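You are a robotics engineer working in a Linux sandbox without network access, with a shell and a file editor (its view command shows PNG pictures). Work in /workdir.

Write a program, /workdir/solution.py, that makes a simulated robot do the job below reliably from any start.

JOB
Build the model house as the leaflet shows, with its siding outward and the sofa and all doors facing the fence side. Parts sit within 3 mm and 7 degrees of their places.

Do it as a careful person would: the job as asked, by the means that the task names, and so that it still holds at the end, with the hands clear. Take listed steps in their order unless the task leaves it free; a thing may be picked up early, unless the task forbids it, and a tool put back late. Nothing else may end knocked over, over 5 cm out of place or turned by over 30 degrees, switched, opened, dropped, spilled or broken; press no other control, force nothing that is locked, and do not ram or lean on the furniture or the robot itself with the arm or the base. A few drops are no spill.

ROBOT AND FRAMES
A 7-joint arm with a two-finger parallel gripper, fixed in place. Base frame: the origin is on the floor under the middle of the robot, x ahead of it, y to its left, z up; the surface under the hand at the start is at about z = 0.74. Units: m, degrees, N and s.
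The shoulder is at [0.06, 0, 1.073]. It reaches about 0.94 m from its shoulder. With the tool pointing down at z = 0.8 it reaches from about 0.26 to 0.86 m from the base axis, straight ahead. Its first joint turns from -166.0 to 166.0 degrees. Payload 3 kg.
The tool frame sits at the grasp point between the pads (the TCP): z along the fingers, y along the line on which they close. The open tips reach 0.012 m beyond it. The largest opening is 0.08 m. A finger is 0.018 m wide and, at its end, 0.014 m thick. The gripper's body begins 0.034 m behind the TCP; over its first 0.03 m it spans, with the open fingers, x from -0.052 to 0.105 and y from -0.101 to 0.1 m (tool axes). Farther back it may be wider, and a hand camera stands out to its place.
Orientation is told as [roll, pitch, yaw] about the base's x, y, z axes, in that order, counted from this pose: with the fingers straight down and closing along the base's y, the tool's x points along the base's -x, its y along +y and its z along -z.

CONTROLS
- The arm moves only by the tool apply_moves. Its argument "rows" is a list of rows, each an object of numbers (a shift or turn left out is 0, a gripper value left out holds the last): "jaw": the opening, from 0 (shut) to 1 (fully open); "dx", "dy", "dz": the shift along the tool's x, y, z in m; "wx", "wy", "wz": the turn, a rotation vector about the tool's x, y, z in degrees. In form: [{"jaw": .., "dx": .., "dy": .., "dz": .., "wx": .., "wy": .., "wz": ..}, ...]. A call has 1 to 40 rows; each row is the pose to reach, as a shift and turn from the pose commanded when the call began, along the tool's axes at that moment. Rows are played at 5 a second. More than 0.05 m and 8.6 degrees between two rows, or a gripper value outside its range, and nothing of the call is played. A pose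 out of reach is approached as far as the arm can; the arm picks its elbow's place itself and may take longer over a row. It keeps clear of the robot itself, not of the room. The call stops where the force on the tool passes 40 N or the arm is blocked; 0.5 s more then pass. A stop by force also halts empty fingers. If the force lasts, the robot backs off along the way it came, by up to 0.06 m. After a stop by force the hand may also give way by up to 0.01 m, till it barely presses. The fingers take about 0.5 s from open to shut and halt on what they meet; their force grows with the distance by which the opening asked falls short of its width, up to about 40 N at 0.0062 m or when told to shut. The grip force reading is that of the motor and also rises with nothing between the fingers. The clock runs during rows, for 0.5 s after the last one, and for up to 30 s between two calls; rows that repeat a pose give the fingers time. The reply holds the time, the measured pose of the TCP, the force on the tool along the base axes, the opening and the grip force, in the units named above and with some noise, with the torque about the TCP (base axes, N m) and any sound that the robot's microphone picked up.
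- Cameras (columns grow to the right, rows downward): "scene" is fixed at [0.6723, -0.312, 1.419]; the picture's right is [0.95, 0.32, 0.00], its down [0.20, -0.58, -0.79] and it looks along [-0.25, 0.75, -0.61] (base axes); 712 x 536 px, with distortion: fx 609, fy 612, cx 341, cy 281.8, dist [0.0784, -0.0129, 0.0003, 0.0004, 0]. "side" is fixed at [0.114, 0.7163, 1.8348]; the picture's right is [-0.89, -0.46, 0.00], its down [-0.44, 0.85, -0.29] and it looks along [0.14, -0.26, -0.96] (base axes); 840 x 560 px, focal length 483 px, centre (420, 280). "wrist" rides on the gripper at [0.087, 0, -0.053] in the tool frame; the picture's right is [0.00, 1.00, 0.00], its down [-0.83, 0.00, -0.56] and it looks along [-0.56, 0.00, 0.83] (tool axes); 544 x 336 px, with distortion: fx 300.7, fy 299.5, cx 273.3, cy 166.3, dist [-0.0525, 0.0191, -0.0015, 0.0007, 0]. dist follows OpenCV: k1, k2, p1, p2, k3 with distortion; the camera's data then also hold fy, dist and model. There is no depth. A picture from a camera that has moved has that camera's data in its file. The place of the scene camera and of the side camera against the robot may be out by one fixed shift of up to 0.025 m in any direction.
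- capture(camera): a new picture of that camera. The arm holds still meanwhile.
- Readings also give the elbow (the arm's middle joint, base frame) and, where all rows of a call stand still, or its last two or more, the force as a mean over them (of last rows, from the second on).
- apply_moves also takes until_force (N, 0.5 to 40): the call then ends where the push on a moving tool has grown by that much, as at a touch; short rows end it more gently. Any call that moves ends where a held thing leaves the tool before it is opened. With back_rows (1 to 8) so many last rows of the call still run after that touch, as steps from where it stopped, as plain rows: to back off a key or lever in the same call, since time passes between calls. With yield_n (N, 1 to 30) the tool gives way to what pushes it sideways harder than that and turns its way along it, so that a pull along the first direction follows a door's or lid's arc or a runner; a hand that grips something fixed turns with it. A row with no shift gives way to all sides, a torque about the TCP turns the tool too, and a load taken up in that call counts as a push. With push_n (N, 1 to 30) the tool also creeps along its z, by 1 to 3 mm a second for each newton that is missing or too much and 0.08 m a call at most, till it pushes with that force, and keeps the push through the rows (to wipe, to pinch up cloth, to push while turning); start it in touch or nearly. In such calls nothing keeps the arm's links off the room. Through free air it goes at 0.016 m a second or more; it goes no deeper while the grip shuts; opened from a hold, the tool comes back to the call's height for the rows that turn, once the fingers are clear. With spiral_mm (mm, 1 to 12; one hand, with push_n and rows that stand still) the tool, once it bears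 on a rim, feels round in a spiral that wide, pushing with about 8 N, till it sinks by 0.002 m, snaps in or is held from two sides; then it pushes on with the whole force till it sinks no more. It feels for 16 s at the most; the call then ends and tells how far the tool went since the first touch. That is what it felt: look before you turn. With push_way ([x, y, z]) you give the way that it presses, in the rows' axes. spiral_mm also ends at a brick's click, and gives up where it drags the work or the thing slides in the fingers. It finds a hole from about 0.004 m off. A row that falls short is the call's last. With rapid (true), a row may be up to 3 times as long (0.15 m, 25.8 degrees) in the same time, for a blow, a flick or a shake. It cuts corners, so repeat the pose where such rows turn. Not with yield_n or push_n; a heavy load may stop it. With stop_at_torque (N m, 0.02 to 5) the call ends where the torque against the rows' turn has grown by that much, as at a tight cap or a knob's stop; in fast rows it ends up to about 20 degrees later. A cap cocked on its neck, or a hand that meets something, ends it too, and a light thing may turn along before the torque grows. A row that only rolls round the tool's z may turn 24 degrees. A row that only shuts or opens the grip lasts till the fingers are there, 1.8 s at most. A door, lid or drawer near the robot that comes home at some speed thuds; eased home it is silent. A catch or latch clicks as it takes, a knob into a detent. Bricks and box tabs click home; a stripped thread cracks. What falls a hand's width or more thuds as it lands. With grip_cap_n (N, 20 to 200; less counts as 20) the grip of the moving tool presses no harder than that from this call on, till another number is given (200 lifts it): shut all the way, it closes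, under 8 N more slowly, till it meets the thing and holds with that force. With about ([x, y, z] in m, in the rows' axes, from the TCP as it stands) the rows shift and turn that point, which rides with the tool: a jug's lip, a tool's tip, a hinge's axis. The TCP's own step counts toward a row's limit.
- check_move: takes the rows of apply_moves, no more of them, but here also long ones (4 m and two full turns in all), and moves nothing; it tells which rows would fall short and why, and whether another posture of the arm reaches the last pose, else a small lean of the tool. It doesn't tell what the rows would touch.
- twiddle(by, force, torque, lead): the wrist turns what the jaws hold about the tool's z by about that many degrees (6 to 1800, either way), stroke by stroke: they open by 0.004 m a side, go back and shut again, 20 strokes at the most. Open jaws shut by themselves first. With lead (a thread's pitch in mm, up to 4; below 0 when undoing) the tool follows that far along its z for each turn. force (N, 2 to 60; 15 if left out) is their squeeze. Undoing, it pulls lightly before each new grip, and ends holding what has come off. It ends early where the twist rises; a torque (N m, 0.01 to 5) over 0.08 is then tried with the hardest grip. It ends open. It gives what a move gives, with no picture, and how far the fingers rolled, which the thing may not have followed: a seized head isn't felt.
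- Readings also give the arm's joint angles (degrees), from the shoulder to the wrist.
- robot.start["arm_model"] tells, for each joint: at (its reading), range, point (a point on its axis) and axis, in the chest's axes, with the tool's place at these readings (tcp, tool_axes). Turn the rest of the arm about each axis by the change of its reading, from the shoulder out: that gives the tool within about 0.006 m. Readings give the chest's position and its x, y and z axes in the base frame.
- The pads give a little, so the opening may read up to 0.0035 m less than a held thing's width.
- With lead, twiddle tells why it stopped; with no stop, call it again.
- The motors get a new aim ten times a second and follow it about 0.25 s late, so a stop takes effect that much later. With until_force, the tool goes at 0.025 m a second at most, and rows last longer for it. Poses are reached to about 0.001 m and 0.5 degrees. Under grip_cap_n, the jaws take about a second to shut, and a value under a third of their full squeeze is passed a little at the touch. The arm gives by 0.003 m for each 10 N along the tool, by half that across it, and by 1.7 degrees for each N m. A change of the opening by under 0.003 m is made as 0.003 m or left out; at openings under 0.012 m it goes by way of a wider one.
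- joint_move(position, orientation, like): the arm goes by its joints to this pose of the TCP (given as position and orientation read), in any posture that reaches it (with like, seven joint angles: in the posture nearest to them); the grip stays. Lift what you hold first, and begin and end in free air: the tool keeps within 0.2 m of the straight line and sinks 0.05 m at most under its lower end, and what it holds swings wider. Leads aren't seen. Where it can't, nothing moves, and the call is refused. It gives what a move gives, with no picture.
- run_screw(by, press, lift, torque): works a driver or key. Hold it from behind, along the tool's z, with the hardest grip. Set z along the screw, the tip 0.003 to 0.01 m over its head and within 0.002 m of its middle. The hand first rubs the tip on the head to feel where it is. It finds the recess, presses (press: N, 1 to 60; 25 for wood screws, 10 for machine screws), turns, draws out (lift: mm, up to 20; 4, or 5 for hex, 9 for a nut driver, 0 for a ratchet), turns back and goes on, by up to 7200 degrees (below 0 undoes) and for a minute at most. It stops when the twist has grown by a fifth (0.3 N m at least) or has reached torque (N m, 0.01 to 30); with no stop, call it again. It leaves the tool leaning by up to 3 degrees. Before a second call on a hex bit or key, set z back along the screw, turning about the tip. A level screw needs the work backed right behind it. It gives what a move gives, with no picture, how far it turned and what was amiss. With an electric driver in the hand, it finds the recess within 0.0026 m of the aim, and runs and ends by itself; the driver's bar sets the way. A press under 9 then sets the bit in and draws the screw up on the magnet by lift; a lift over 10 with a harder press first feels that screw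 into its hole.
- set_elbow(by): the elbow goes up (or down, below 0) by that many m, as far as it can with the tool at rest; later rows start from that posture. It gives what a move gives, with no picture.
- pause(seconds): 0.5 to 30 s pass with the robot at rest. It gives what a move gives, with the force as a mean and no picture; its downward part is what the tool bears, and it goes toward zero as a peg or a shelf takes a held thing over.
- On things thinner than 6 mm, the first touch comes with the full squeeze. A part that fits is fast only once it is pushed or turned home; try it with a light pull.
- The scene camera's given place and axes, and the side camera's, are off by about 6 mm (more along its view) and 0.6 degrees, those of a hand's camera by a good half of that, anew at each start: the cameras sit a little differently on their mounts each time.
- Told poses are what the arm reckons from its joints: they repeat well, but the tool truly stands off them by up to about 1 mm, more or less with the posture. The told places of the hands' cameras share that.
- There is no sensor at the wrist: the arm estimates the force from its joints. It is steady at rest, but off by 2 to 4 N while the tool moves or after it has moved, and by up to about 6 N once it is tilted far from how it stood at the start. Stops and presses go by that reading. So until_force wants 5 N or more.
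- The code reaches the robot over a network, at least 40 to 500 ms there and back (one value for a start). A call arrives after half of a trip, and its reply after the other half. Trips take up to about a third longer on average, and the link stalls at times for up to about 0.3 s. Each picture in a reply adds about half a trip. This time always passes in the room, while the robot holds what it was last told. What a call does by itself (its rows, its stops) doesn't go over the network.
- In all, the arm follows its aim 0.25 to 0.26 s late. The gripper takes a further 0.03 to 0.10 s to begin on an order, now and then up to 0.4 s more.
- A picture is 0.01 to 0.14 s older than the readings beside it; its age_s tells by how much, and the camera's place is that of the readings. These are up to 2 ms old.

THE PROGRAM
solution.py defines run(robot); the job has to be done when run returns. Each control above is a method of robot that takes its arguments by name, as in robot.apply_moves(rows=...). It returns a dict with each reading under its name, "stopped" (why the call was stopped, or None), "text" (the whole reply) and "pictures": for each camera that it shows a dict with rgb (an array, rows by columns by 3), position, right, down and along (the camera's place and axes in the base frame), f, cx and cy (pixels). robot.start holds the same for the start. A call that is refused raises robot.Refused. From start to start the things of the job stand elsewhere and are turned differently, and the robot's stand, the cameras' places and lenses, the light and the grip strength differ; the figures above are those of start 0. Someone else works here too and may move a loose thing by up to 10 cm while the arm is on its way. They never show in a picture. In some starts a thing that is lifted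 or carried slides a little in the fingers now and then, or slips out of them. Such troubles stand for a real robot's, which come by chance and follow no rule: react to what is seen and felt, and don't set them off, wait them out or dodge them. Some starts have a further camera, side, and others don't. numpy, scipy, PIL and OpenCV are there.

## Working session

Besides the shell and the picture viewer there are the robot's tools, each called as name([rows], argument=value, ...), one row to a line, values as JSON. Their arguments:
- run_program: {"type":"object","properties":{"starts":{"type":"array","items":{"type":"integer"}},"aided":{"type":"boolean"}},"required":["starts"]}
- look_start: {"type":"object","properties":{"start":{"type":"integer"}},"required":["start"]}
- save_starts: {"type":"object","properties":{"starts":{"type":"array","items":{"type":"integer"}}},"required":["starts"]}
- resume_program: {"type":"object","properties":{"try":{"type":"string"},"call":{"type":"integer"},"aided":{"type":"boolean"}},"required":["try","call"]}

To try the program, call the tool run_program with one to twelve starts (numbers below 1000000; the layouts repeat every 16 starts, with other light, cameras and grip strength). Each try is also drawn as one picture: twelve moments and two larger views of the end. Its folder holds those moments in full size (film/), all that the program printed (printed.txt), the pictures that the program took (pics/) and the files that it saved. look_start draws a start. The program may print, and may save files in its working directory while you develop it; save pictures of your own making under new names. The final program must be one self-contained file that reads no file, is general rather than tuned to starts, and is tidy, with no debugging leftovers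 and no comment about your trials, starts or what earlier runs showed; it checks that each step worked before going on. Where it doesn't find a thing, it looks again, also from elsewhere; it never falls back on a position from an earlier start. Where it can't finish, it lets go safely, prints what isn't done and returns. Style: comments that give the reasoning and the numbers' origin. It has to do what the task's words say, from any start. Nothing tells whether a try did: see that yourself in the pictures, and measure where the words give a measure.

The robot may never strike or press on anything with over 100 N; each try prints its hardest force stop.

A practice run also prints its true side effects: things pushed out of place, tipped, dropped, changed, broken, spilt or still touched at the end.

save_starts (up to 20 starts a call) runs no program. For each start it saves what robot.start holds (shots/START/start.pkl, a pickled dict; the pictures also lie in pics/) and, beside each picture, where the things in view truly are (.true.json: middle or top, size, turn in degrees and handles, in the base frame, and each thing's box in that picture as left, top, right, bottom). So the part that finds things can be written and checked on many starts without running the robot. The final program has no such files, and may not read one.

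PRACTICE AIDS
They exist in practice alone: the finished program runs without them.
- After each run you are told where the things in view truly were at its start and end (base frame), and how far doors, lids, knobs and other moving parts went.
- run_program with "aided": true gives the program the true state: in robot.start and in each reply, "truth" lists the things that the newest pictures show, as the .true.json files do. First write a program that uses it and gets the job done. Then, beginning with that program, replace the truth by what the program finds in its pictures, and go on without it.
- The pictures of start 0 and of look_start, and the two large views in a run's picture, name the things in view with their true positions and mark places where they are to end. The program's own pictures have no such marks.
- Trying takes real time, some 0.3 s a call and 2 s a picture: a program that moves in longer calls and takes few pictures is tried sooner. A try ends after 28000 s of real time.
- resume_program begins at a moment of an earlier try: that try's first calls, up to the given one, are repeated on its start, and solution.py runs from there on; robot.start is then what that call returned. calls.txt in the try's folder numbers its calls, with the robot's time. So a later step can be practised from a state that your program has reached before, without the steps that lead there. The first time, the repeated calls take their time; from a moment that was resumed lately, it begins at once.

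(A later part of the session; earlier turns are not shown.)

```bash
cd /workdir && cat src/h_track.py; cat dev/phys.py
```

```text
# ---------------------------------------------------------------- keeping track

# Leeways for a fit, in mm along and degrees about the axes of the base frame or, in hand, of the tool.
LEVEL = (3, 3, 0.5, 0.1, 0.1, 1)
PLAY = (0.5, 0.5, 0.1, 0.1, 0.1, 0.4)
IN_RACK = (2, 2, 0.3, 0.7, 0.7, 1)
IN_HAND = (0.7, 0.15, 0.3, 0.3, 0.8, 0.3)
SLIPPED = (0.4, 0.15, 0.6, 0.3, 1, 0.3)
SEATED = (1, 1, 1.5, 1, 1, 2)
MOVED = 0.13   # the job says by up to 10 cm


class Tracker(Surveyor):
    """Measures the things again as the work goes on, and finds those that have strayed."""

    def __init__(self, robot):
        super().__init__(robot)
        self.used = {"base": "base", "rack": "rack"}   # the thing that each step has chosen, by name
        self.just_found = None   # a thing that was seen from all sides a moment ago

    def spot(self, place):
        """The level frame of a Place."""
        return (self.things[self.used[place.carrier]] if place.carrier else self.top).at @ place.at

    def goal(self, place):
        return self.spot(place) @ place.rest

    def sits(self, part, place):
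        """Within the job's 3 mm and 7 degrees, and with no corner left up on a rim (5 mm at least)."""
        goal, shape = self.goal(place), part.shape
        off = misplacement(shape, part.at, goal)
        moves = (apply(off, [shape.middle, *shape.hull]) - [shape.middle, *shape.hull]) @ goal[:3, :3].T
        return np.linalg.norm(moves[0]) < 3 * MM and apart(off, np.eye(4))[1] < 7 and np.abs(moves[:, 2]).max() < 3 * MM

    def stand_under(self, name):
        return self.stand_under(self.carriers[name]) if self.carriers[name] else name

    def stand_of(self, part):
        return Stand(part, self.room(part.name), in_slot=self.carriers[part.name] == "rack")

    def lose(self, name):
        self.lost[name] = self.things.pop(name)

    def look_round(self, point, distance, dip):
        views = [self.look_at(point, distance, dip, bearing(point) + aside + np.array([0, 25, -25]))
                 for aside in (-80, 0, 80, 160)]
        # Where there is no room to look from any side, a look from where the hand is has to do.
        return [view for view in views if view] or [self.arm.look()]

    def see_stand(self, views, name):
        """Measures the base or the rack anew. Where it has been moved, the hand goes to look for it."""
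        def on_it(body):
            return not body.held and self.stand_under(body.name) == name

        old, others = self.standing(self.things[name]), self.others(name)
        body, _ = self.sight.fit(views, old, others, LEVEL)
        found = self.sight.judge(views, body, others)
        if found.merit > LIKELY or found.edges > 0.6 or not self.sight.shows(views, old, others):
            return self.follow(body)
        # Close over the house, the little of the base that shows lies in shadow; the parts on it tell more.
        riders = (self.sight.judge(views, b, self.others(b.name)) for b in others if on_it(b))
        if name == self.just_found or any(rider.edges > 0.6 for rider in riders):
            return None
        views = self.look_round(apply(old.at, old.shape.middle), 0.42, 72)
        others = [b for b in others if not on_it(b)]
        starts = turned_about_middle(old.shape, old.at, Z, range(-60, 61, 3))
        self.follow(self.standing(self.sight.locate(views, old, others, starts, MOVED)[0].body))
        body, _ = self.sight.fit(views, self.things[name], self.others(name), LEVEL)
        if self.sight.judge(views, body, self.others(name)).merit < LIKELY:
            self.follow(old)
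            raise Trouble(f"the {name} wasn't found")
        self.just_found = name
        return self.follow(body)

    def see_carrier(self, views, name):
        """Measures what stands on the table under the named thing, then that thing itself."""
        self.see_stand(views, self.stand_under(name))
        if self.carriers[name]:
            self.follow(self.sight.fit(views, self.things[name], self.others(name), PLAY, (3, 2))[0])

    def see_part(self, views, name):
        """A Finding of a part about where it was."""
        part = self.things[name]
        if self.carriers[name]:
            return self.sight.locate(views, part, self.others(name), [part.at], 5 * MM, IN_RACK)[0]
        near = turned_about_middle(part.shape, part.at, Z, (-8, -4, 0, 4, 8) if part.shape.period else [0])
        return self.sight.locate(views, part, self.others(name), near, 8 * MM)[0]

    def see_held(self, view, blocked):
        """Measures how the part sits in the fingers.

        The picture tells little along the line of sight, but a part's weight or a push
        can only slide it up or down the pads, and turn it. That is rare, so it has to be
        plain in the picture; a little less so once the part has been blocked on its way.
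        """
        held, others = self.held, self.others(self.held.name)
        up = unit(self.arm.at[2, :3] * [1, 0, 1])
        _, points, pixels, normals = self.sight.outline(view, held, others)

        def slid_by(height):
            starts = [pose(height * up) @ turn(Y, angle) @ held.at for angle in range(-12, 13, 3)]
            return self.sight.locate([view], held, others, starts, 4 * MM, SLIPPED, (up, 0.1 * np.cross(Y, up)), 1)[0]

        def plain(found):
            if held.shape in WALLS.values():   # seen edge on it hardly seems to move, but its edges are sharp
                return found.support > 1.3 * stayed.support + 10
            move = self.sight.in_camera(view, found.body) @ inv(self.sight.in_camera(view, held))
            # Close up, rounded edges are 2 or 3 pixels off their model anyway.
            moved = np.abs(dot(view.pixels(apply(move, points))[0] - pixels, normals)) > 4
            return moved.sum() > 0.15 * len(moved) and found.support > (1.3 if blocked else 2) * stayed.support + 10

        stayed = self.sight.judge([view], self.sight.fit([view], held, others, IN_HAND, (4, 2))[0], others)
        slid = filter(plain, map(slid_by, (-7 * MM, 0, 7 * MM)))
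        self.held = max([stayed, *slid], key=lambda found: found.support).body

    def side_view(self, name, tool):
        """A picture across the hand camera's view at a grasp, where thin parts stand edge on."""
        part = self.things[name]
        middle, distance = apply(part.at, part.shape.middle), 0.17 + part.shape.radius

        def hidden(heading):
            eye = (aimed(middle, heading, 52, distance) @ TOLD_MOUNT)[:3, 3]
            return cast(eye, middle[None], self.others(name))[0][0] < 0.95

        view = self.look_at(middle, distance, 52, sorted(yaw_of(tool) + np.array([90, -90, 50, -50]), key=hidden))
        return [view] if view else []

    def open_to(self, views, name):
        """Whether a built part can be judged. One under a floor or a roof is hidden, and also held down."""
        part, others = self.things[name], self.others(name)
        top = apply(part.at, [part.shape.high * Z])
        return cast(top[0] + Z, top, others)[0][0] == 1 and self.sight.shows(views, part, others)

    def seen_at(self, views, name, place):
        """Whether the pictures show a part in its place, rather than partly or wholly up on the rim."""
        part, starts = self.things[name], []
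        for axis, long in zip(part.at[:3, :2].T, (part.shape.high - part.shape.low)[1::-1]):
            tilt = min(10, np.degrees(place.entry / long))
            starts += turned_about_middle(part.shape, raised(part.at, place.entry / 2), axis, (-tilt, tilt))
        found = [self.sight.locate(views, part, self.others(name), [start], 5 * MM, SEATED, keep=1)[0]
                 for start in [part.at, raised(part.at, place.entry), *starts]]
        # It was felt to go in, which settles a near tie.
        best = max(found, key=lambda f: f.merit + LEAD / 2 * self.sits(f.body, place))
        return best.merit > 0.9 * LIKELY and self.sits(best.body, place)

    def find_again(self, name, home):
        """Looks for a lost part: round where it was last, then all over the table."""
        old = self.lost[name]

        def trace(views, centre, span, hints):
            ground = Ground([*self.others(), self.top], centre, span, self.table)
            hints = [*hints, *(self.goal(place) for place in [home] + [slot for slot, _ in self.slots])]
            return self.sight.trace(views, old, self.others(), ground, hints, max(home.entry, TAB_DEEP * MM))

        for aside in (None, 0, 30):
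            if aside is None:
                centre, span = np.r_[apply(old.at, old.shape.middle)[:2], self.table + 0.03], 0.2
                views = self.look_round(centre, 0.33, 68)
            else:
                centre, span = self.top.at[:3, 3], 0.7
                self.scan(aside)
                views, self.views = self.views + self.look_round(self.things["base"].at[:3, 3], 0.36, 68), []
            for stand in ("base", "rack"):
                self.see_stand(views, stand)
            found = trace(views, centre, span, [old.at])
            middle = apply(found.body.at, old.shape.middle)
            views = self.look_round(middle, 0.17 + old.shape.radius, 58) if found.merit > 0.5 * LIKELY else []
            found = trace(views, middle, old.shape.radius + 0.03, [found.body.at]) if views else found
            if views and found.merit > LIKELY:
                del self.lost[name]
                self.just_found = name
                in_rack = any(self.sits(found.body, slot) for slot, _ in self.slots)
                return self.put(self.settled(found.body), "rack" if in_rack else None)
        raise Trouble(f"the {name} wasn't found")

    def settled(self, part):
        """A part that seems to lie level on the table, the base or the rack is taken to do so exactly."""
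        up, middle = part.at[2, :3], pose(apply(part.at, part.shape.middle))
        side = np.sign(up) * (np.abs(up) > np.cos(np.radians(3)))
        if not side.any():
            return part
        level = middle @ from_step(np.r_[0, 0, 0, np.cross(part.at[:3, :3] @ side, Z)]) @ inv(middle) @ part.at
        floors = [self.table, self.things["base"].at[2, 3], self.things["rack"].at[2, 3]]
        gap = min(apply(level, part.shape.hull)[:, 2].min() - floors, key=abs)
        return part.moved(raised(level, -gap)) if abs(gap) < 2 * MM else part
"""phys.py from to [kinds]: my own rough physics bench (own part models, perfect sight) for drops and their recovery"""
_ARGS=__import__('sys').argv[1:]; __name__0=__name__; __name__='x'; exec(open('/workdir/dev/why.py').read())
import mujoco
RUNS='027_start208 027_start209 027_start210 027_start211 024_start196 027_start213 018_start6 024_start199 024_start200 024_start201 019_start11 022_start28 024_start205 020_start14 022_start31'.split()
def _f(a): return ' '.join('%.6f'%v for v in np.ravel(a))
def _quat(at): return np.roll(Rotation.from_matrix(at[:3,:3]).as_quat(),1)
def slab(x,y,thick,holes):
    xs=sorted({*x,*[h[0]+s*h[2]/2 for h in holes for s in(-1,1)]}); out=[]
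    for x0,x1 in zip(xs,xs[1:]):
        H=[h for h in holes if abs((x0+x1)/2-h[0])<h[2]/2]; ys=sorted({*y,*[h[1]+s*h[3]/2 for h in H for s in(-1,1)]})
        for y0,y1 in zip(ys,ys[1:]):
            d=max([0]+[h[4] for h in H if abs((y0+y1)/2-h[1])<h[3]/2]); p=[o for o in out if o[1]==x0 and o[2:]==[y0,y1,d]]
            if p: p[0][1]=x1
            else: out.append([x0,x1,y0,y1,d])
    return ''.join('<geom type="box" pos="%s" size="%s"/>'%(_f(np.array([x0+x1,y0+y1,-thick-d])/2e3),_f(np.array([x1-x0,y1-y0,thick-d])/2e3)) for x0,x1,y0,y1,d in out)
hx,hy=HOUSE_X,HOUSE_Y
BASE_G=slab((-165,165),(-105,105),20,[(hx,hy-45,96.6,7.2,9),(hx,hy+45,96.6,7.2,9),(hx-63,hy,7.2,73.6,9),(hx+63,hy,7.2,73.6,9),(-122,-88,51.6,5.9,9),(-28,-88,51.6,5.9,9),(40,45,49.6,67.6,5),(124,-45,23.6,29.6,5),(-93,43,45.6,21.6,5),(124,52,51.6,51.6,5),(-41,49,19.4,19.4,7)])
RACK_G=slab((-88,88),(-89,157),18,[(0,y,l,7.2,9) for (_,y),l in zip(RACK_WALL_SLOTS,(96.6,96.6,96.6,96.6))]+[(x,y,51.6,5.9,9) for x,y in RACK_FENCE_SLOTS])
class World:
    class Refused(Exception): pass
    def __init__(s,b,tool,mu=0.5):
        A=[];B=[]
        def mesh(c,extra=''): A.append('<mesh name="m%d" vertex="%s"/>'%(len(A),_f(c))); return '<geom type="mesh" mesh="m%d" %s/>'%(len(A)-1,extra)
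        s.free=[]; nested={'attic floor','house roof','garage roof','chimney'}; closed='attic floor' in b.used
        for o in b.things.values():
            if o.name=='surroundings': continue
            built=o.name in b.used.values(); loose=o.shape in KINDS.values() and not(built and(o.name in nested or closed and('wall' in o.name or o.name=='garage')))
            at=o.at
            if b.carriers[o.name]=='rack':
                at=min((b.goal(p) for p,_ in b.slots),key=lambda g:apart(g,at)[0]+apart(g,at)[1]/1e3)
            g=BASE_G if o.name=='base' else RACK_G if o.name=='rack' else ''.join(mesh(c) for c in o.shape.corners)
            B.append('<body name="%s" pos="%s" quat="%s">%s%s</body>'%(o.name,_f(at[:3,3]),_f(_quat(at)),'<freejoint/>' if loose else '',g)); s.free+=[o.name]*loose
        H='contype="2" conaffinity="1" density="0"'
        hand=''.join(mesh(c*MM,H) for c in(np.r_[box(36,202,(-35,-34)),box(64,206,(-105,-95))],box((-53,-20),36,(-100,-44)),box((72,106),40,(-75,-36)),box((20,85),30,(-100,-58))))
        for k,sg in enumerate((1,-1)):
            hand+='<body name="f%d" gravcomp="1"><joint name="j%d" type="slide" axis="0 %d 0" range="0 0.04" damping="120"/><inertial pos="0 0 0" mass="0.1" diaginertia="1e-4 1e-4 1e-4"/>'%(k,k,sg)
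            hand+='<geom type="box" pos="0 %f 0.0035" size="0.009 0.0045 0.0085" friction="1.0 0.005 0.0001" condim="4" priority="1" %s/>'%(sg*0.0045,H)+mesh(box(18,(9,14.2),(-5,12))*[1,sg,1]*MM,H)+mesh(np.r_[box(18,(9,16),(-5,-4)),box(21,(17,27),(-34,-19))]*[1,sg,1]*MM,H)+'</body>'
        xml=f'''<mujoco><option timestep="0.001" cone="elliptic" impratio="10" integrator="implicitfast" noslip_iterations="2"><flag multiccd="enable"/></option><default><geom friction="{mu} 0.003 0.0001" density="550" solref="0.003 1" solimp="0.97 0.995 0.0005"/></default>
        <asset>{''.join(A)}</asset><worldbody><geom type="box" size="0.6 0.35 0.02" pos="{_f(b.top.at[:3,3]-0.02*Z)}" quat="{_f(_quat(b.top.at))}"/><geom type="plane" size="3 3 1"/>{''.join(B)}
        <body name="hand" gravcomp="1" pos="{_f(tool[:3,3])}" quat="{_f(_quat(tool))}"><freejoint/><inertial pos="0 0 0" mass="2" diaginertia="0.02 0.02 0.02"/>{hand}</body></worldbody>
        <equality><joint joint1="j0" joint2="j1" solref="0.002 1"/></equality></mujoco>'''
        s.m=mujoco.MjModel.from_xml_string(xml); s.d=mujoco.MjData(s.m); s.h=s.m.body('hand').id; s.q=s.m.jnt_qposadr[s.m.body_jntadr[s.h]]; s.v=s.m.jnt_dofadr[s.m.body_jntadr[s.h]]
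        s.d.qpos[-2:]=0.04; s.cmd=tool; s.jaw=0.08; s.cap=40; s.F=np.zeros(3); s.hardest=0; s.slip_at=None; s.film=None; s.notes=[]; s.holding=None
        mujoco.mj_forward(s.m,s.d); s.run(tool,tool,0.2)
    def pose(s,name): o=s.d.body(name); return pose(o.xpos.copy(),o.xmat.reshape(3,3).copy())
    @property
    def width(s): return s.d.qpos[-2:].sum()
    def run(s,a,z,T,limit=40):
        n=max(1,int(T/0.005)); st=step_of(inv(a)@z); d=s.d
        for i in range(n):
            c=a@from_step(st*(i+1)/n); s.cmd=c; at=s.pose('hand'); e=c@inv(at); s.F=5000*(c-at)[:3,3]
            s.m.dof_damping[s.v:s.v+6]=[200]*3+[1.6]*3
            d.xfrc_applied[s.h]=np.r_[s.F+200*(a[:3,:3]@st[:3])/T,34*cv2.Rodrigues(e[:3,:3])[0].ravel()+1.6*(at[:3,:3]@st[3:])/T]
            if s.slip_at is not None and d.time>s.slip_at: s.jaw=min(0.08,s.width+0.004); s.slip_at=None; s.slipped=True
            f=np.clip((s.jaw-s.width)*12000,-s.cap,20); v=d.qvel[-1]; d.qfrc_applied[-2:]=f if abs(v)<0.08 else np.clip(f,-9,9)
            mujoco.mj_step(s.m,d,5); F=np.linalg.norm(s.F); s.hardest=max(s.hardest,F)
            if s.film is not None and int(d.time/0.1)!=int((d.time-0.005)/0.1): s.film.append((s.pose('hand'),s.width,{n:s.pose(n) for n in s.free}))
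            if F>limit: return False
        return True
    def reply(s,stopped=None):
        at=s.pose('hand'); return dict(position=at[:3,3].tolist(),orientation=Rotation.from_matrix((at@DOWN)[:3,:3]).as_euler('xyz',degrees=True).tolist(),grip_width=s.width,**{'joint angles':reach_for(at)[0].tolist()},ft_force=(-s.F).tolist(),stopped=stopped)
    def apply_moves(s,rows,until_force=None,grip_cap_n=None,push_n=None,**o):
        start=s.cmd; s.cap=min(40,grip_cap_n) if grip_cap_n else s.cap; F0=np.linalg.norm(s.F); s.slipped=False
        if push_n: rows=[dict(zip(('dx','dy','dz','wx','wy','wz'),np.r_[0.005*np.array(o['push_way']),0,0,0]))]; until_force=push_n
        for r in rows:
            to=start@from_step(np.r_[r['dx'],r['dy'],r['dz'],np.radians([r['wx'],r['wy'],r['wz']])]); dist=apart(s.cmd,to)[0]
            if 'jaw' in r and not s.slipped: s.jaw=r['jaw']*0.08
            T=max(0.2,dist/0.025) if until_force else 0.9 if len(rows)==1 and dist<1e-4 else 0.2
            if not s.run(s.cmd,to,T,F0+until_force if until_force else 40):
                if not until_force: s.notes.append('FORCE STOP'); s.cmd=s.pose('hand')
                s.run(s.cmd,s.cmd,0.3,999); return s.reply('force')
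            if s.slipped: s.run(s.cmd,s.cmd,1.0,999); s.jaw=0; s.run(s.cmd,s.cmd,0.6,999); return s.reply('the held thing left the tool')
        s.run(s.cmd,s.cmd,0.15,999); return s.reply()
    def joint_move(s,position,orientation,like):
        t=pose(position,Rotation.from_euler('xyz',orientation,degrees=True).as_matrix())@DOWN; s.notes.append('jump'); s.run(s.cmd,t,3,999); s.run(t,t,0.2,999); return s.reply()
    def set_elbow(s,by): return s.reply()
class Home(Exception): pass
def rig(b,mu=0.5,log=None):
    """gives a Builder the physics bench and perfect sight"""
    tool=b.high_over(pose(b.things['base'].at[:3,3])@DOWN); W=World(b,tool,mu); arm=b.arm; arm.robot=W; arm.skew=np.eye(4); arm.note(W.reply()); arm.aim=tool; arm.gripping=False; arm.look=lambda:None
    log=[] if log is None else log; b.log=log; true=lambda body:body.moved(W.pose(body.name),False)
    b.look_round=b.side_view=lambda *a:[]; b.see_stand=b.see_carrier=lambda *a:None; b.open_to=lambda v,n:n in W.free
    def see_part(v,n): t=true(b.things[n]); m=misplacement(t.shape,t.at,b.things[n].at); ok=apart(m,np.eye(4))[1]<12 and np.linalg.norm(apply(m,t.shape.middle)-t.shape.middle)<0.01; return Finding(t.moved(b.things[n].at@m),float(ok),float(ok))
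    def see_held(v,blocked): b.held=b.held.moved(b.held.at@misplacement(b.held.shape,inv(arm.at)@W.pose(b.held.name),b.held.at))
    def seen_at(v,n,p): return b.sits(true(b.things[n]),p)
    def find_again(n,home):
        t=true(b.lost.pop(n)); b.just_found=n
        if t.at[2,3]<0.5: raise Home('OFF TABLE')
        b.put(b.settled(t),'rack' if any(b.sits(t,p) for p,_ in b.slots) else None)
        log.append('[%s@%s up%s]'%(n,np.round(apply(inv(b.things['base'].at)@t.at,t.shape.middle)/MM).astype(int).tolist(),np.round(t.at[2,:3],2).tolist()))
        if not getattr(b,'landed',None): b.landed={k:W.pose(k) for k in W.free}
        if hasattr(b,'on_found'): b.on_found(n)
    b.see_part,b.see_held,b.seen_at,b.find_again=see_part,see_held,seen_at,find_again
    take,push,down=b.take,b.push_clear,b.set_down
    def take2(leg): log.append('take(%s c%.0f w%.0f%s)'%(leg.start.name,leg.cost,leg.grasp.width/MM,' SLANT' if getattr(leg.take,'aslant',0) else '')); take(leg)
    def push2(part): log.append('PUSH'); push(part)
    def down2(place):
        if hasattr(b,'before_down'): b.before_down(place)
        log.append('>%s'%(place.carrier or round(place.rest[2,2],1)))
        if place.carrier and place.carrier!='rack':
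            hold=b.hold_at(place)
            if hold: b.travel(raised(b.spot(place)@place.lead_in[0]@hold.like@inv(b.held.at),0.02)); was=b.held.at; see_held(None,0); off=np.abs(apply(was,b.held.shape.hull)-apply(b.held.at,b.held.shape.hull)).max(); raise Home('ok' if off<0.004 else 'ok(off %.0f)'%(off*1e3))
        down(place)
    b.take,b.push_clear,b.set_down=take2,push2,down2
    globals()['print']=lambda *a,**k: log.append('"%s"'%' '.join(a).split(': ')[-1][:24])
    return W
_print=print
def state(seed,kinds):
    rng=np.random.default_rng(seed); run=RUNS[rng.integers(len(RUNS))]; steps=[s for s in STEPS if any(k in s.name for k in kinds)]; step=steps[rng.integers(len(steps))]; tag='do_'+step.name.replace(' ','_')
    fs=sorted(glob.glob(f'/workdir/runs/{run}/st/???_{tag}.pkl'))
    if not fs: return
    b=offline(run,int(os.path.basename(fs[0])[:3]),tag); fake_slots(b); b.pulled=True; b.used.pop(step.name,None); b.done=[s for s in STEPS if s.name in b.used]
    for s in b.done: b.put(b.things[b.used[s.name]].moved(b.goal(s.place)),b.used[s.place.carrier])
    for o in list(b.things.values()):
        if o.shape in LOOSE.values() and o.name not in b.used.values() and o.at[2,2]>0.99: b.put(b.standing(o))
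    return b,run,step,rng
def landings(seed,kinds,count=12):
    """one take, then many slips from it"""
    c=state(seed,kinds)
    if not c: return []
    b,run,step,rng=c; W=rig(b); out=[]
    def before_down(place):
        hold=b.hold_at(place); target=raised(b.spot(place)@place.lead_in[0]@place.rest@hold.like@inv(b.held.at),0.02); path=b.way_to(target,None,CLEAR) or [target]
        T=0.2*(3+sum(max(apart(p,q)[0]/0.045,apart(p,q)[1]/8) for p,q in zip([b.arm.aim]+path,path))); keep=(__import__('copy').copy(W.d),W.cmd,W.reply()); name=b.held.name
        for k in range(count):
            mujoco.mj_copyData(W.d,W.m,keep[0]); W.cmd=b.arm.aim=keep[1]; b.arm.note(keep[2]); W.jaw=0; b.arm.gripping=True; mu=rng.uniform(0.3,0.7); W.m.geom_friction[W.m.geom_priority==0,0]=mu
            W.slip_at=W.d.time+rng.uniform(0,1.0)*T
            try: b.arm.go(path); b.arm.play([b.arm.aim]*30)
            except Trouble: pass
            W.run(W.cmd,W.cmd,1.5,999); out.append(dict(seed=seed,kinds=kinds,k=k,mu=mu,name=name,step=step.name,run=run,poses={n:W.pose(n) for n in W.free}))
        raise Home('')
    b.before_down=before_down
    try: b.do(step)
    except (Home,Trouble): pass
    return out
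def load(c):
    b,run,step,rng=state(c['seed'],c['kinds']); old=dict(b.things); carriers=dict(b.carriers)
    free=World(b,b.high_over(pose(b.things['base'].at[:3,3])@DOWN)).free
    for n,at in c['poses'].items(): b.things[n]=b.things[n].moved(at); b.carriers[n]=None
    W=rig(b,c['mu']); b.W=W; b.things,b.carriers=old,carriers; b.used[step.name]=c['name']; b.lose(c['name']); return b,step
def recover_case(c,film=False):
    b,step=load(c); W=b.W; W.film=[] if film else None; t=time.time(); plan=b.plan_push; seen=set()
    def plan2(part):
        try: return plan(part)
        except Trouble: raise Home('NO WAY')
    b.plan_push=plan2
    try: b.insist(step); res='ok(fell home)'
    except Home as e: res=str(e)
    except Trouble as e: res='TROUBLE'
    knocked=[n for n in W.free if n in b.things and n!=b.used.get(step.name) and np.abs(apply(W.pose(n),b.things[n].shape.hull)[:,2].max()-apply(b.things[n].at,b.things[n].shape.hull)[:,2].max())>0.004]
    log=[k for k,_ in itertools.groupby(b.log)]
    _print('%d.%d'%(c['seed'],c['k']),c['run'][4:],step.name,'|',res,'|',*[x.replace(' ','') if x[0]=='[' else x for x in log],*sorted(set(W.notes)),'KNOCKED '+','.join(knocked) if knocked else '','F%.0f %.0fs'%(W.hardest,time.time()-t),flush=True); return b
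def all_cases(): return {'%d.%d'%(c['seed'],c['k']):c for f in sorted(glob.glob('/workdir/dev/land/*.pkl')) for c in pickle.load(open(f,'rb'))}
if __name__0=='__main__' and _ARGS[0]=='land':
    os.makedirs('/workdir/dev/land',exist_ok=True)
    for seed in range(int(_ARGS[1]),int(_ARGS[2])): pickle.dump(landings(seed,_ARGS[3:] or ['']),open('/workdir/dev/land/%05d.pkl'%seed,'wb'))
elif __name__0=='__main__':
    C=all_cases()
    for k in _ARGS: recover_case(C[k])
```

```bash
cd /workdir && cat src/e_arm.py; sed -n 1,209p src/a_geom.py
```

```text
# ---------------------------------------------------------------- the arm

DOWN = pose(rot=np.diag([-1.0, 1.0, -1.0]))   # the tool at orientation [0, 0, 0]
# From the arm model: the shoulder, the two long links with their elbow offset,
# and the way from the TCP back and aside to the wrist's middle joint.
SHOULDER = np.array([0.06, 0.0, 1.073])
UPPER_ARM, FOREARM, ELBOW_ASIDE, WRIST_BACK, WRIST_ASIDE = 0.316, 0.384, 0.0825, 0.207, 0.088
# The elbow is straight at 27 degrees; 40 keeps 5 mm of reach in hand.
JOINT_RANGES = np.array([(-164, 164), (-99, 99), (-164, 164), (40, 174),
                         (-164, 164), (-33, 179), (-209, 119)], float)


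def dot(a, b):
    return (a * b).sum(-1, keepdims=True)


def signed_angle(a, b, axis):
    return np.degrees(np.arctan2(dot(np.cross(a, b), axis), dot(a, b)))


def reach_for(tools):
    """For one pose or many: the joint angles with the elbow straight up, the wrist and its hinge."""
    along = tools[..., :3, 2]
    flange = tools[..., :3, 3] - WRIST_BACK * along - SHOULDER
    upper, fore = np.hypot(UPPER_ARM, ELBOW_ASIDE), np.hypot(FOREARM, ELBOW_ASIDE)
    lead1, lead2 = np.arctan2(ELBOW_ASIDE, UPPER_ARM), np.arctan2(ELBOW_ASIDE, FOREARM)
    forearm = unit(flange * [1, 1, 0])
    # The wrist's offset lies in the plane of forearm and tool, which depends on it in turn.
    for _ in range(5):
        aside = unit(forearm - dot(forearm, along) * along)
        aside *= np.sign(dot(aside * [1, 1, 0], flange))
        wrist = flange - WRIST_ASIDE * aside
        span, out = np.sqrt(dot(wrist, wrist)), unit(wrist * [1, 1, 0])
        bend = np.arccos(np.clip((span ** 2 - upper ** 2 - fore ** 2) / (2 * upper * fore), -1, 1)) + lead1 + lead2
        lift = np.arccos(np.clip((span ** 2 + upper ** 2 - fore ** 2) / (2 * span * upper), -1, 1))
        lean = np.arccos(wrist[..., 2:] / span) - lift - lead1
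        forearm = np.sin(lean + bend) * out + np.cos(lean + bend) * Z
    hinge = np.cross(aside, along)
    angles = [signed_angle(X, out, Z), np.degrees(lean), 0 * lean, np.degrees(bend),
              signed_angle(np.cross(Z, out), hinge, forearm), signed_angle(forearm, along, hinge),
              wrap(signed_angle(-aside, tools[..., :3, 0], along) + 45) - 45]
    return np.concatenate(angles, -1), wrist + SHOULDER, hinge


def joint_room(angles):
    """How many degrees the tightest joint has left."""
    return np.minimum(angles - JOINT_RANGES[:, 0], JOINT_RANGES[:, 1] - angles).min(-1)


def bearing(point):
    return np.degrees(np.arctan2(point[1] - SHOULDER[1], point[0] - SHOULDER[0]))


def stance(tool):
    """The tool's twist and lean (two angles) against the arm's own direction.

    The twist is counted so that it never runs through the last joint's stop.
    """
    rot = turn(Z, -bearing(tool[:3, 3])) @ tool @ DOWN
    roll = reach_for(tool)[0][6]
    twist = wrap(np.degrees(np.arctan2(rot[1, 0] - rot[0, 1], rot[0, 0] + rot[1, 1])) + roll) - roll
    return np.r_[twist, np.degrees(step_of(rot @ turn(Z, -twist))[3:5])]


def with_stance(point, angles):
    lean = from_step(np.radians([0, 0, 0, angles[1], angles[2], 0]))
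    return pose(point) @ turn(Z, bearing(point)) @ lean @ turn(Z, angles[0]) @ DOWN


def swing(a, b):
    """Poses on the way from a to b: straight, but bent round the robot where it is near."""
    near = min(0.30, *(np.linalg.norm((t[:3, 3] - SHOULDER)[:2]) for t in (a, b)))
    first, last = stance(a), stance(b)
    count = int(max(apart(a, b)[0] / 0.025, np.abs(last - first).max() / 10)) + 1
    out = [a]
    for share in np.arange(1, count + 1) / count:
        point = (1 - share) * a[:3, 3] + share * b[:3, 3] - SHOULDER
        point[:2] *= max(1, near / np.linalg.norm(point[:2]))
        out.append(with_stance(point + SHOULDER, first + share * (last - first)))
    return out


def between(a, b, share):
    return a @ from_step(share * step_of(inv(a) @ b))


class Trouble(Exception):
    """A step went wrong; the next try starts from what is seen then."""


class Arm:
    """Moves the tool through poses, and keeps the last readings.

    Rows count from the commanded pose, which is never told. It is reckoned as the aim,
    with a Kalman filter that learns from the readings in free air.
    """
    ROW_SHIFT, ROW_TURN = 0.045, 8.0   # just under the limits for a row
    # The joints stick, so the tool stops about this far from its aim (m and radians).
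    SCATTER = np.diag([0.4 * MM] * 3 + [np.radians(0.2)] * 3) ** 2

    def __init__(self, robot):
        self.robot, self.skew, self.gripping = robot, np.eye(4), False
        self.note(robot.start)
        self.aim, self.doubt = self.at, self.SCATTER
        # The camera's told place agrees with the readings in height, unless it is off along its view.
        first = View(robot.start["pictures"]["wrist"])
        self.told_ahead = (first.tool - self.at)[2, 3] / first.told[2, 2]

    def note(self, reply):
        rot = Rotation.from_euler("xyz", reply["orientation"], degrees=True).as_matrix()
        self.at = self.skew @ pose(reply["position"], rot) @ DOWN
        self.width, self.joints = reply["grip_width"], np.array(reply["joint angles"])
        self.force, self.stopped = np.array(reply["ft_force"]), reply["stopped"]

    def play(self, poses, opening=None, **options):
        """One call; tells whether the tool got to the last pose."""
        start = self.aim
        steps = [step_of(inv(start) @ p) for p in poses]
        rows = [dict(zip(("dx", "dy", "dz", "wx", "wy", "wz"), map(float, np.r_[s[:3], np.degrees(s[3:])])))
                for s in steps]
        for row in rows if opening is not None else ():
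            row["jaw"] = float(np.clip(opening / FULL_OPENING, 0, 1))
        try:
            self.note(self.robot.apply_moves(rows=rows, **options))
        except self.robot.Refused as refusal:
            raise Trouble(f"a move was refused ({refusal})") from refusal
        there = not self.stopped and apart(self.at, poses[-1])[0] < 6 * MM
        if self.stopped and "row's line" in self.stopped:
            line = [between(a, b, share) for a, b in zip([start, *poses], poses) for share in np.linspace(0, 1, 21)]
            self.aim = min(line, key=lambda p: np.linalg.norm((p - self.at)[:3, 3]))
        else:
            self.aim = poses[-1] if there else self.at
        carry = carry_over(pose((start - self.aim)[:3, 3]))
        self.doubt = carry @ self.doubt @ carry.T + self.SCATTER * ([0.05] * 3 + [0.002] * 3 if there else 0.5)
        if self.gripping and (self.width < 2 * MM or "left the tool" in (self.stopped or "")):
            self.gripping = False
            raise Trouble("it slipped out of the fingers")
        return there

    def learn(self):
        """Corrects the aim by a reading in free air."""
        gain = self.doubt @ np.linalg.inv(self.doubt + self.SCATTER)
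        error = gain @ np.r_[(self.at - self.aim)[:3, 3], step_of(self.at @ inv(self.aim))[3:]]
        self.aim = pose(self.aim[:3, 3] + error[:3], (from_step(error) @ self.aim)[:3, :3])
        self.doubt = self.doubt - gain @ self.doubt

    def go(self, path, opening=None, row=ROW_SHIFT, **options):
        """Follows a list of poses, starting and ending gently; tells whether it got there."""
        path = [self.aim, *path]
        sizes = [apart(a, b) for a, b in zip(path, path[1:])]
        marks = np.cumsum([0] + [max(d / row, angle / self.ROW_TURN, 1e-6) for d, angle in sizes])
        ease = np.ones(int(marks[-1]) + 3 if marks[-1] > 1 else 1)
        if len(ease) > 4:
            ease[[1, -2]] = 0.7
        if len(ease) > 2:
            ease[[0, -1]] = 0.35
        poses = []
        for mark in np.cumsum(ease) / ease.sum() * marks[-1]:
            k = min(np.searchsorted(marks, mark), len(sizes)) - 1
            poses.append(between(path[k], path[k + 1], (mark - marks[k]) / (marks[k + 1] - marks[k])))
        while poses:
            # Rotation vectors count from the call's first pose, so a call turns by less than half a turn.
            count = next((i for i, p in enumerate(poses[:40]) if apart(self.aim, p)[1] > 170), 40)
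            if not self.play(poses[:count], opening, **options):
                return False
            poses = poses[count:]
        if not options:
            self.learn()
        return True

    def grip(self, opening, **options):
        self.gripping = False
        self.play([self.aim], opening, **options)

    def feel_down(self, push, width):
        """Presses straight down and feels round in a spiral for the way in."""
        self.play([self.aim] * 3, push_n=push, spiral_mm=width / MM, push_way=(-self.aim[2, :3]).tolist())
        self.aim = self.at

    def raise_elbow(self):
        """Over many moves the elbow creeps aside, where it could meet the leaflet or a joint's stop."""
        if abs(self.joints[2]) > 45:
            self.note(self.robot.set_elbow(by=0.2))
            self.doubt = self.doubt + self.SCATTER
            self.learn()

    def jump(self, tool):
        """Goes by the joints, into the posture with the elbow up; tells whether it could."""
        angles = Rotation.from_matrix((tool @ DOWN)[:3, :3]).as_euler("xyz", degrees=True)
        try:
            self.note(self.robot.joint_move(position=tool[:3, 3].tolist(), orientation=angles.tolist(),
                                            like=reach_for(tool)[0].tolist()))
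        except self.robot.Refused:
            return False
        self.aim, self.doubt = self.at, self.SCATTER
        return not self.stopped

    def look(self):
        """A picture. Its told place and the readings differ by a nearly steady shift of about 1 mm;
        the readings are brought into the pictures' frame."""
        view = View(self.robot.capture(camera="wrist")["pictures"]["wrist"], self.width, self.told_ahead)
        change = pose(0.4 * (view.tool - self.at)[:3, 3])
        self.skew, self.at, self.aim = change @ self.skew, change @ self.at, change @ self.aim
        return view


def aimed(target, heading, dip, distance):
    """The tool pose whose camera looks at a point, along a heading and this far below level."""
    own_dip = np.degrees(np.arcsin(TOLD_MOUNT[2, 2]))
    tool = turn(Z, heading) @ turn(Y, dip - own_dip) @ DOWN
    return pose(target - apply(tool @ TOLD_MOUNT, distance * Z)) @ tool
import contextlib
import functools
import itertools

import cv2
import numpy as np
from scipy import ndimage
from scipy.sparse.csgraph import dijkstra
from scipy.spatial import ConvexHull, cKDTree
from scipy.spatial.transform import Rotation

MM = 1e-3
X, Y, Z = np.eye(3)


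# ---------------------------------------------------------------- poses
# A pose is a 4 x 4 matrix; lengths are in m and angles in degrees.

def pose(p=(0, 0, 0), rot=np.eye(3)):
    out = np.eye(4)
    out[:3, :3], out[:3, 3] = rot, p
    return out


def shift(x=0.0, y=0.0, z=0.0):
    return pose((x, y, z))


def turn(axis, degrees):
    return pose(rot=cv2.Rodrigues(unit(axis) * np.radians(degrees))[0])


def flat(x, y, z, yaw):
    return shift(x, y, z) @ turn(Z, yaw)


def inv(a):
    return pose(-a[:3, :3].T @ a[:3, 3], a[:3, :3].T)


def apply(a, points):
    return np.asarray(points, float) @ a[:3, :3].T + a[:3, 3]


def unit(v):
    v = np.asarray(v, float)
    return v / np.maximum(np.linalg.norm(v, axis=-1, keepdims=True), 1e-12)


def yaw_of(a):
    return np.degrees(np.arctan2(a[1, 0], a[0, 0]))


def wrap(degrees, period=360.0):
    return (degrees + period / 2) % period - period / 2


def step_of(a):
    """A pose as six numbers: its shift and its rotation vector (radians)."""
    return np.r_[a[:3, 3], Rotation.from_matrix(a[:3, :3]).as_rotvec()]


def from_step(six):
    return pose(six[:3], cv2.Rodrigues(np.array(six[3:], float))[0])


def apart(a, b):
    """Distance and angle between two poses."""
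    six = step_of(inv(a) @ b)
    return np.linalg.norm(six[:3]), np.degrees(np.linalg.norm(six[3:]))


def raised(a, height):
    return shift(z=height) @ a


# The six ways in which a box can lie, and all 24 in which it can stand square to the axes.
SIDES_UP = [np.eye(4), turn(X, 90), turn(X, -90), turn(Y, 90), turn(Y, -90), turn(X, 180)]
SQUARE_TURNS = np.array([(turn(Z, a) @ side)[:3, :3] for side in SIDES_UP for a in range(0, 360, 90)])


# ---------------------------------------------------------------- shapes

def box(x, y, z):
    """The corners of a box; a single number is a width about zero."""
    spans = [(-s / 2, s / 2) if np.isscalar(s) else s for s in (x, y, z)]
    return np.array(list(itertools.product(*spans)), float)


def rect(cx, cy, wide, deep, z):
    return np.array([(cx + i * wide / 2, cy + j * deep / 2, z)
                     for i, j in ((-1, -1), (1, -1), (1, 1), (-1, 1))])


def circle(cx, cy, diameter, z, n=32):
    a = np.arange(n) * 2 * np.pi / n
    return np.c_[cx + diameter / 2 * np.cos(a), cy + diameter / 2 * np.sin(a), np.full(n, z)]


def drum(diameter, z0, z1, n=32):
    return np.r_[circle(0, 0, diameter, z0, n), circle(0, 0, diameter, z1, n)]


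def facets(corners):
    """The hull of some points and the distinct planes (n, d) that bound it."""
    hull = ConvexHull(corners)
    _, first, which = np.unique(np.round(hull.equations, 5) + 0.0, axis=0,
                                return_index=True, return_inverse=True)
    return hull, hull.equations[first], which.ravel()


def outside(planes, points):
    """How far points are outside a convex solid; a lower bound that is exact over its faces."""
    return (planes[:, :3] @ points.T + planes[:, 3:]).max(0)


class Shape:
    """What a thing looks like and what room it takes, given in mm.

    It is made of convex solids, which hide things and collide, of edges, which
    are looked for in pictures, and of spots whose paint is known.
    """
    EDGE_STEP = 1.0
    halo = 0.5 * MM   # how much larger it counts where it may hide another thing
    paints = ()       # none for a thing whose paint isn't known all over

    def __init__(self):
        self.solids, self.corners, self._lines, self._spots = [], [], [], []

    def line(self, a, b, n1, n2=None, bevel=0.0, rim_only=False):
        """An edge between faces with these normals; rim_only: seen as an outline alone."""
        self._lines.append((np.array(a, float), np.array(b, float), unit(n1),
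                            unit(n1 if n2 is None else n2), bevel, rim_only))

    def loop(self, points, normal):
        for a, b in zip(points, np.roll(points, -1, axis=0)):
            self.line(a, b, normal)

    def spots(self, points, normal, paint):
        self._spots += [(p, normal, paint) for p in np.reshape(points, (-1, 3))]

    def solid(self, corners, paint=None, bevel=0.0, edges=True, step=5.0):
        """edges: True, False, or a test of an edge's two ends."""
        corners = np.asarray(corners, float)
        hull, planes, which = facets(corners)
        self.solids.append(planes * [1, 1, 1, MM])
        self.corners.append(corners[hull.vertices] * MM)
        for i, beside in enumerate(hull.neighbors if edges else ()):
            for k, j in enumerate(beside):
                if which[i] < which[j]:
                    a, b = corners[np.delete(hull.simplices[i], k)]
                    n1, n2 = planes[which[i], :3], planes[which[j], :3]
                    if edges is True or edges(a, b):
                        self.line(a, b, n1, n2, bevel, rim_only=n1 @ n2 > 0.9)
        for i, plane in enumerate(planes if paint else ()):
            face = corners[np.unique(hull.simplices[which == i])]
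            area = sum(np.linalg.norm(np.cross(*(t[1:] - t[0]))) / 2
                       for t in corners[hull.simplices[which == i]])
            count = int(np.clip(round(area / step ** 2), 1, 40))
            mix = np.random.default_rng(i).dirichlet(np.full(len(face), 0.6), count)
            self.spots(0.75 * mix @ face + 0.25 * face.mean(0), plane[:3], paint)
        return self

    def finish(self):
        """Turns the edges into samples, each on the axis of its edge's rounding."""
        rows = []
        for index, (a, b, n1, n2, bevel, rim_only) in enumerate(self._lines):
            length = np.linalg.norm(b - a)
            n = max(1, int(round(length / self.EDGE_STEP)))
            inward = -bevel * (n1 + n2) / (1 + n1 @ n2)
            for s in (np.arange(n) + 0.5) / n:
                rows.append(np.r_[(a + s * (b - a) + inward) * MM, (b - a) / length, n1, n2,
                                  bevel * MM, rim_only, index])
        rows = np.reshape(rows, (-1, 15))
        self.points, self.along, self.n1, self.n2 = np.split(rows[:, :12], 4, axis=1)
        self.bevel, self.rim_only, self.line_of = rows[:, 12], rows[:, 13] > 0, rows[:, 14].astype(int)
        self.sharp = self.points + (self.n1 + self.n2) * (
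            self.bevel / (1 + (self.n1 * self.n2).sum(1)))[:, None]
        # Golden-ratio ranks: any leading share of them is spread evenly along an edge.
        self.rank = np.arange(len(rows)) * 0.6180339887 % 1
        self.spot_points = np.reshape([s[0] for s in self._spots], (-1, 3)) * MM
        self.spot_normals = np.reshape([s[1] for s in self._spots], (-1, 3)).astype(float)
        self.spot_paints = np.array([s[2] for s in self._spots])
        self.paint_map = self.spot_points, self.spot_paints
        every = np.concatenate(self.corners)
        self.hull = every[ConvexHull(every).vertices]
        self.low, self.high = every.min(0), every.max(0)
        self.middle = (self.low + self.high) / 2
        self.radius = np.linalg.norm(every - self.middle, axis=1).max()
        return self

    def first_hit(self, eye, points, grow=0.0):
        """What share of each sight line from the eye to a point is free of the solids (own frame)."""
        share, rays = np.ones(len(points)), points - eye
        reach = np.clip(rays @ (self.middle - eye) / (rays * rays).sum(1), 0, 1)
        near = np.flatnonzero(np.linalg.norm(eye + reach[:, None] * rays - self.middle, axis=1)
                              < self.radius + abs(grow))
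        for planes in self.solids if len(near) else ():
            start = planes[:, :3] @ eye + planes[:, 3] - grow
            rate = planes[:, :3] @ rays[near].T
            at = -start[:, None] / np.where(np.abs(rate) < 1e-12, 1e-12, rate)
            enter = np.maximum(np.where(rate < 0, at, 0).max(0), 0)
            leave = np.where(rate >= 0, at, 1).min(0)
            share[near] = np.minimum(share[near], np.where(enter < leave, enter, 1))
        return share

    def clearance(self, points):
        """How far points (own frame) are outside all the solids."""
        return np.min([outside(planes, points) for planes in self.solids], axis=0)
```

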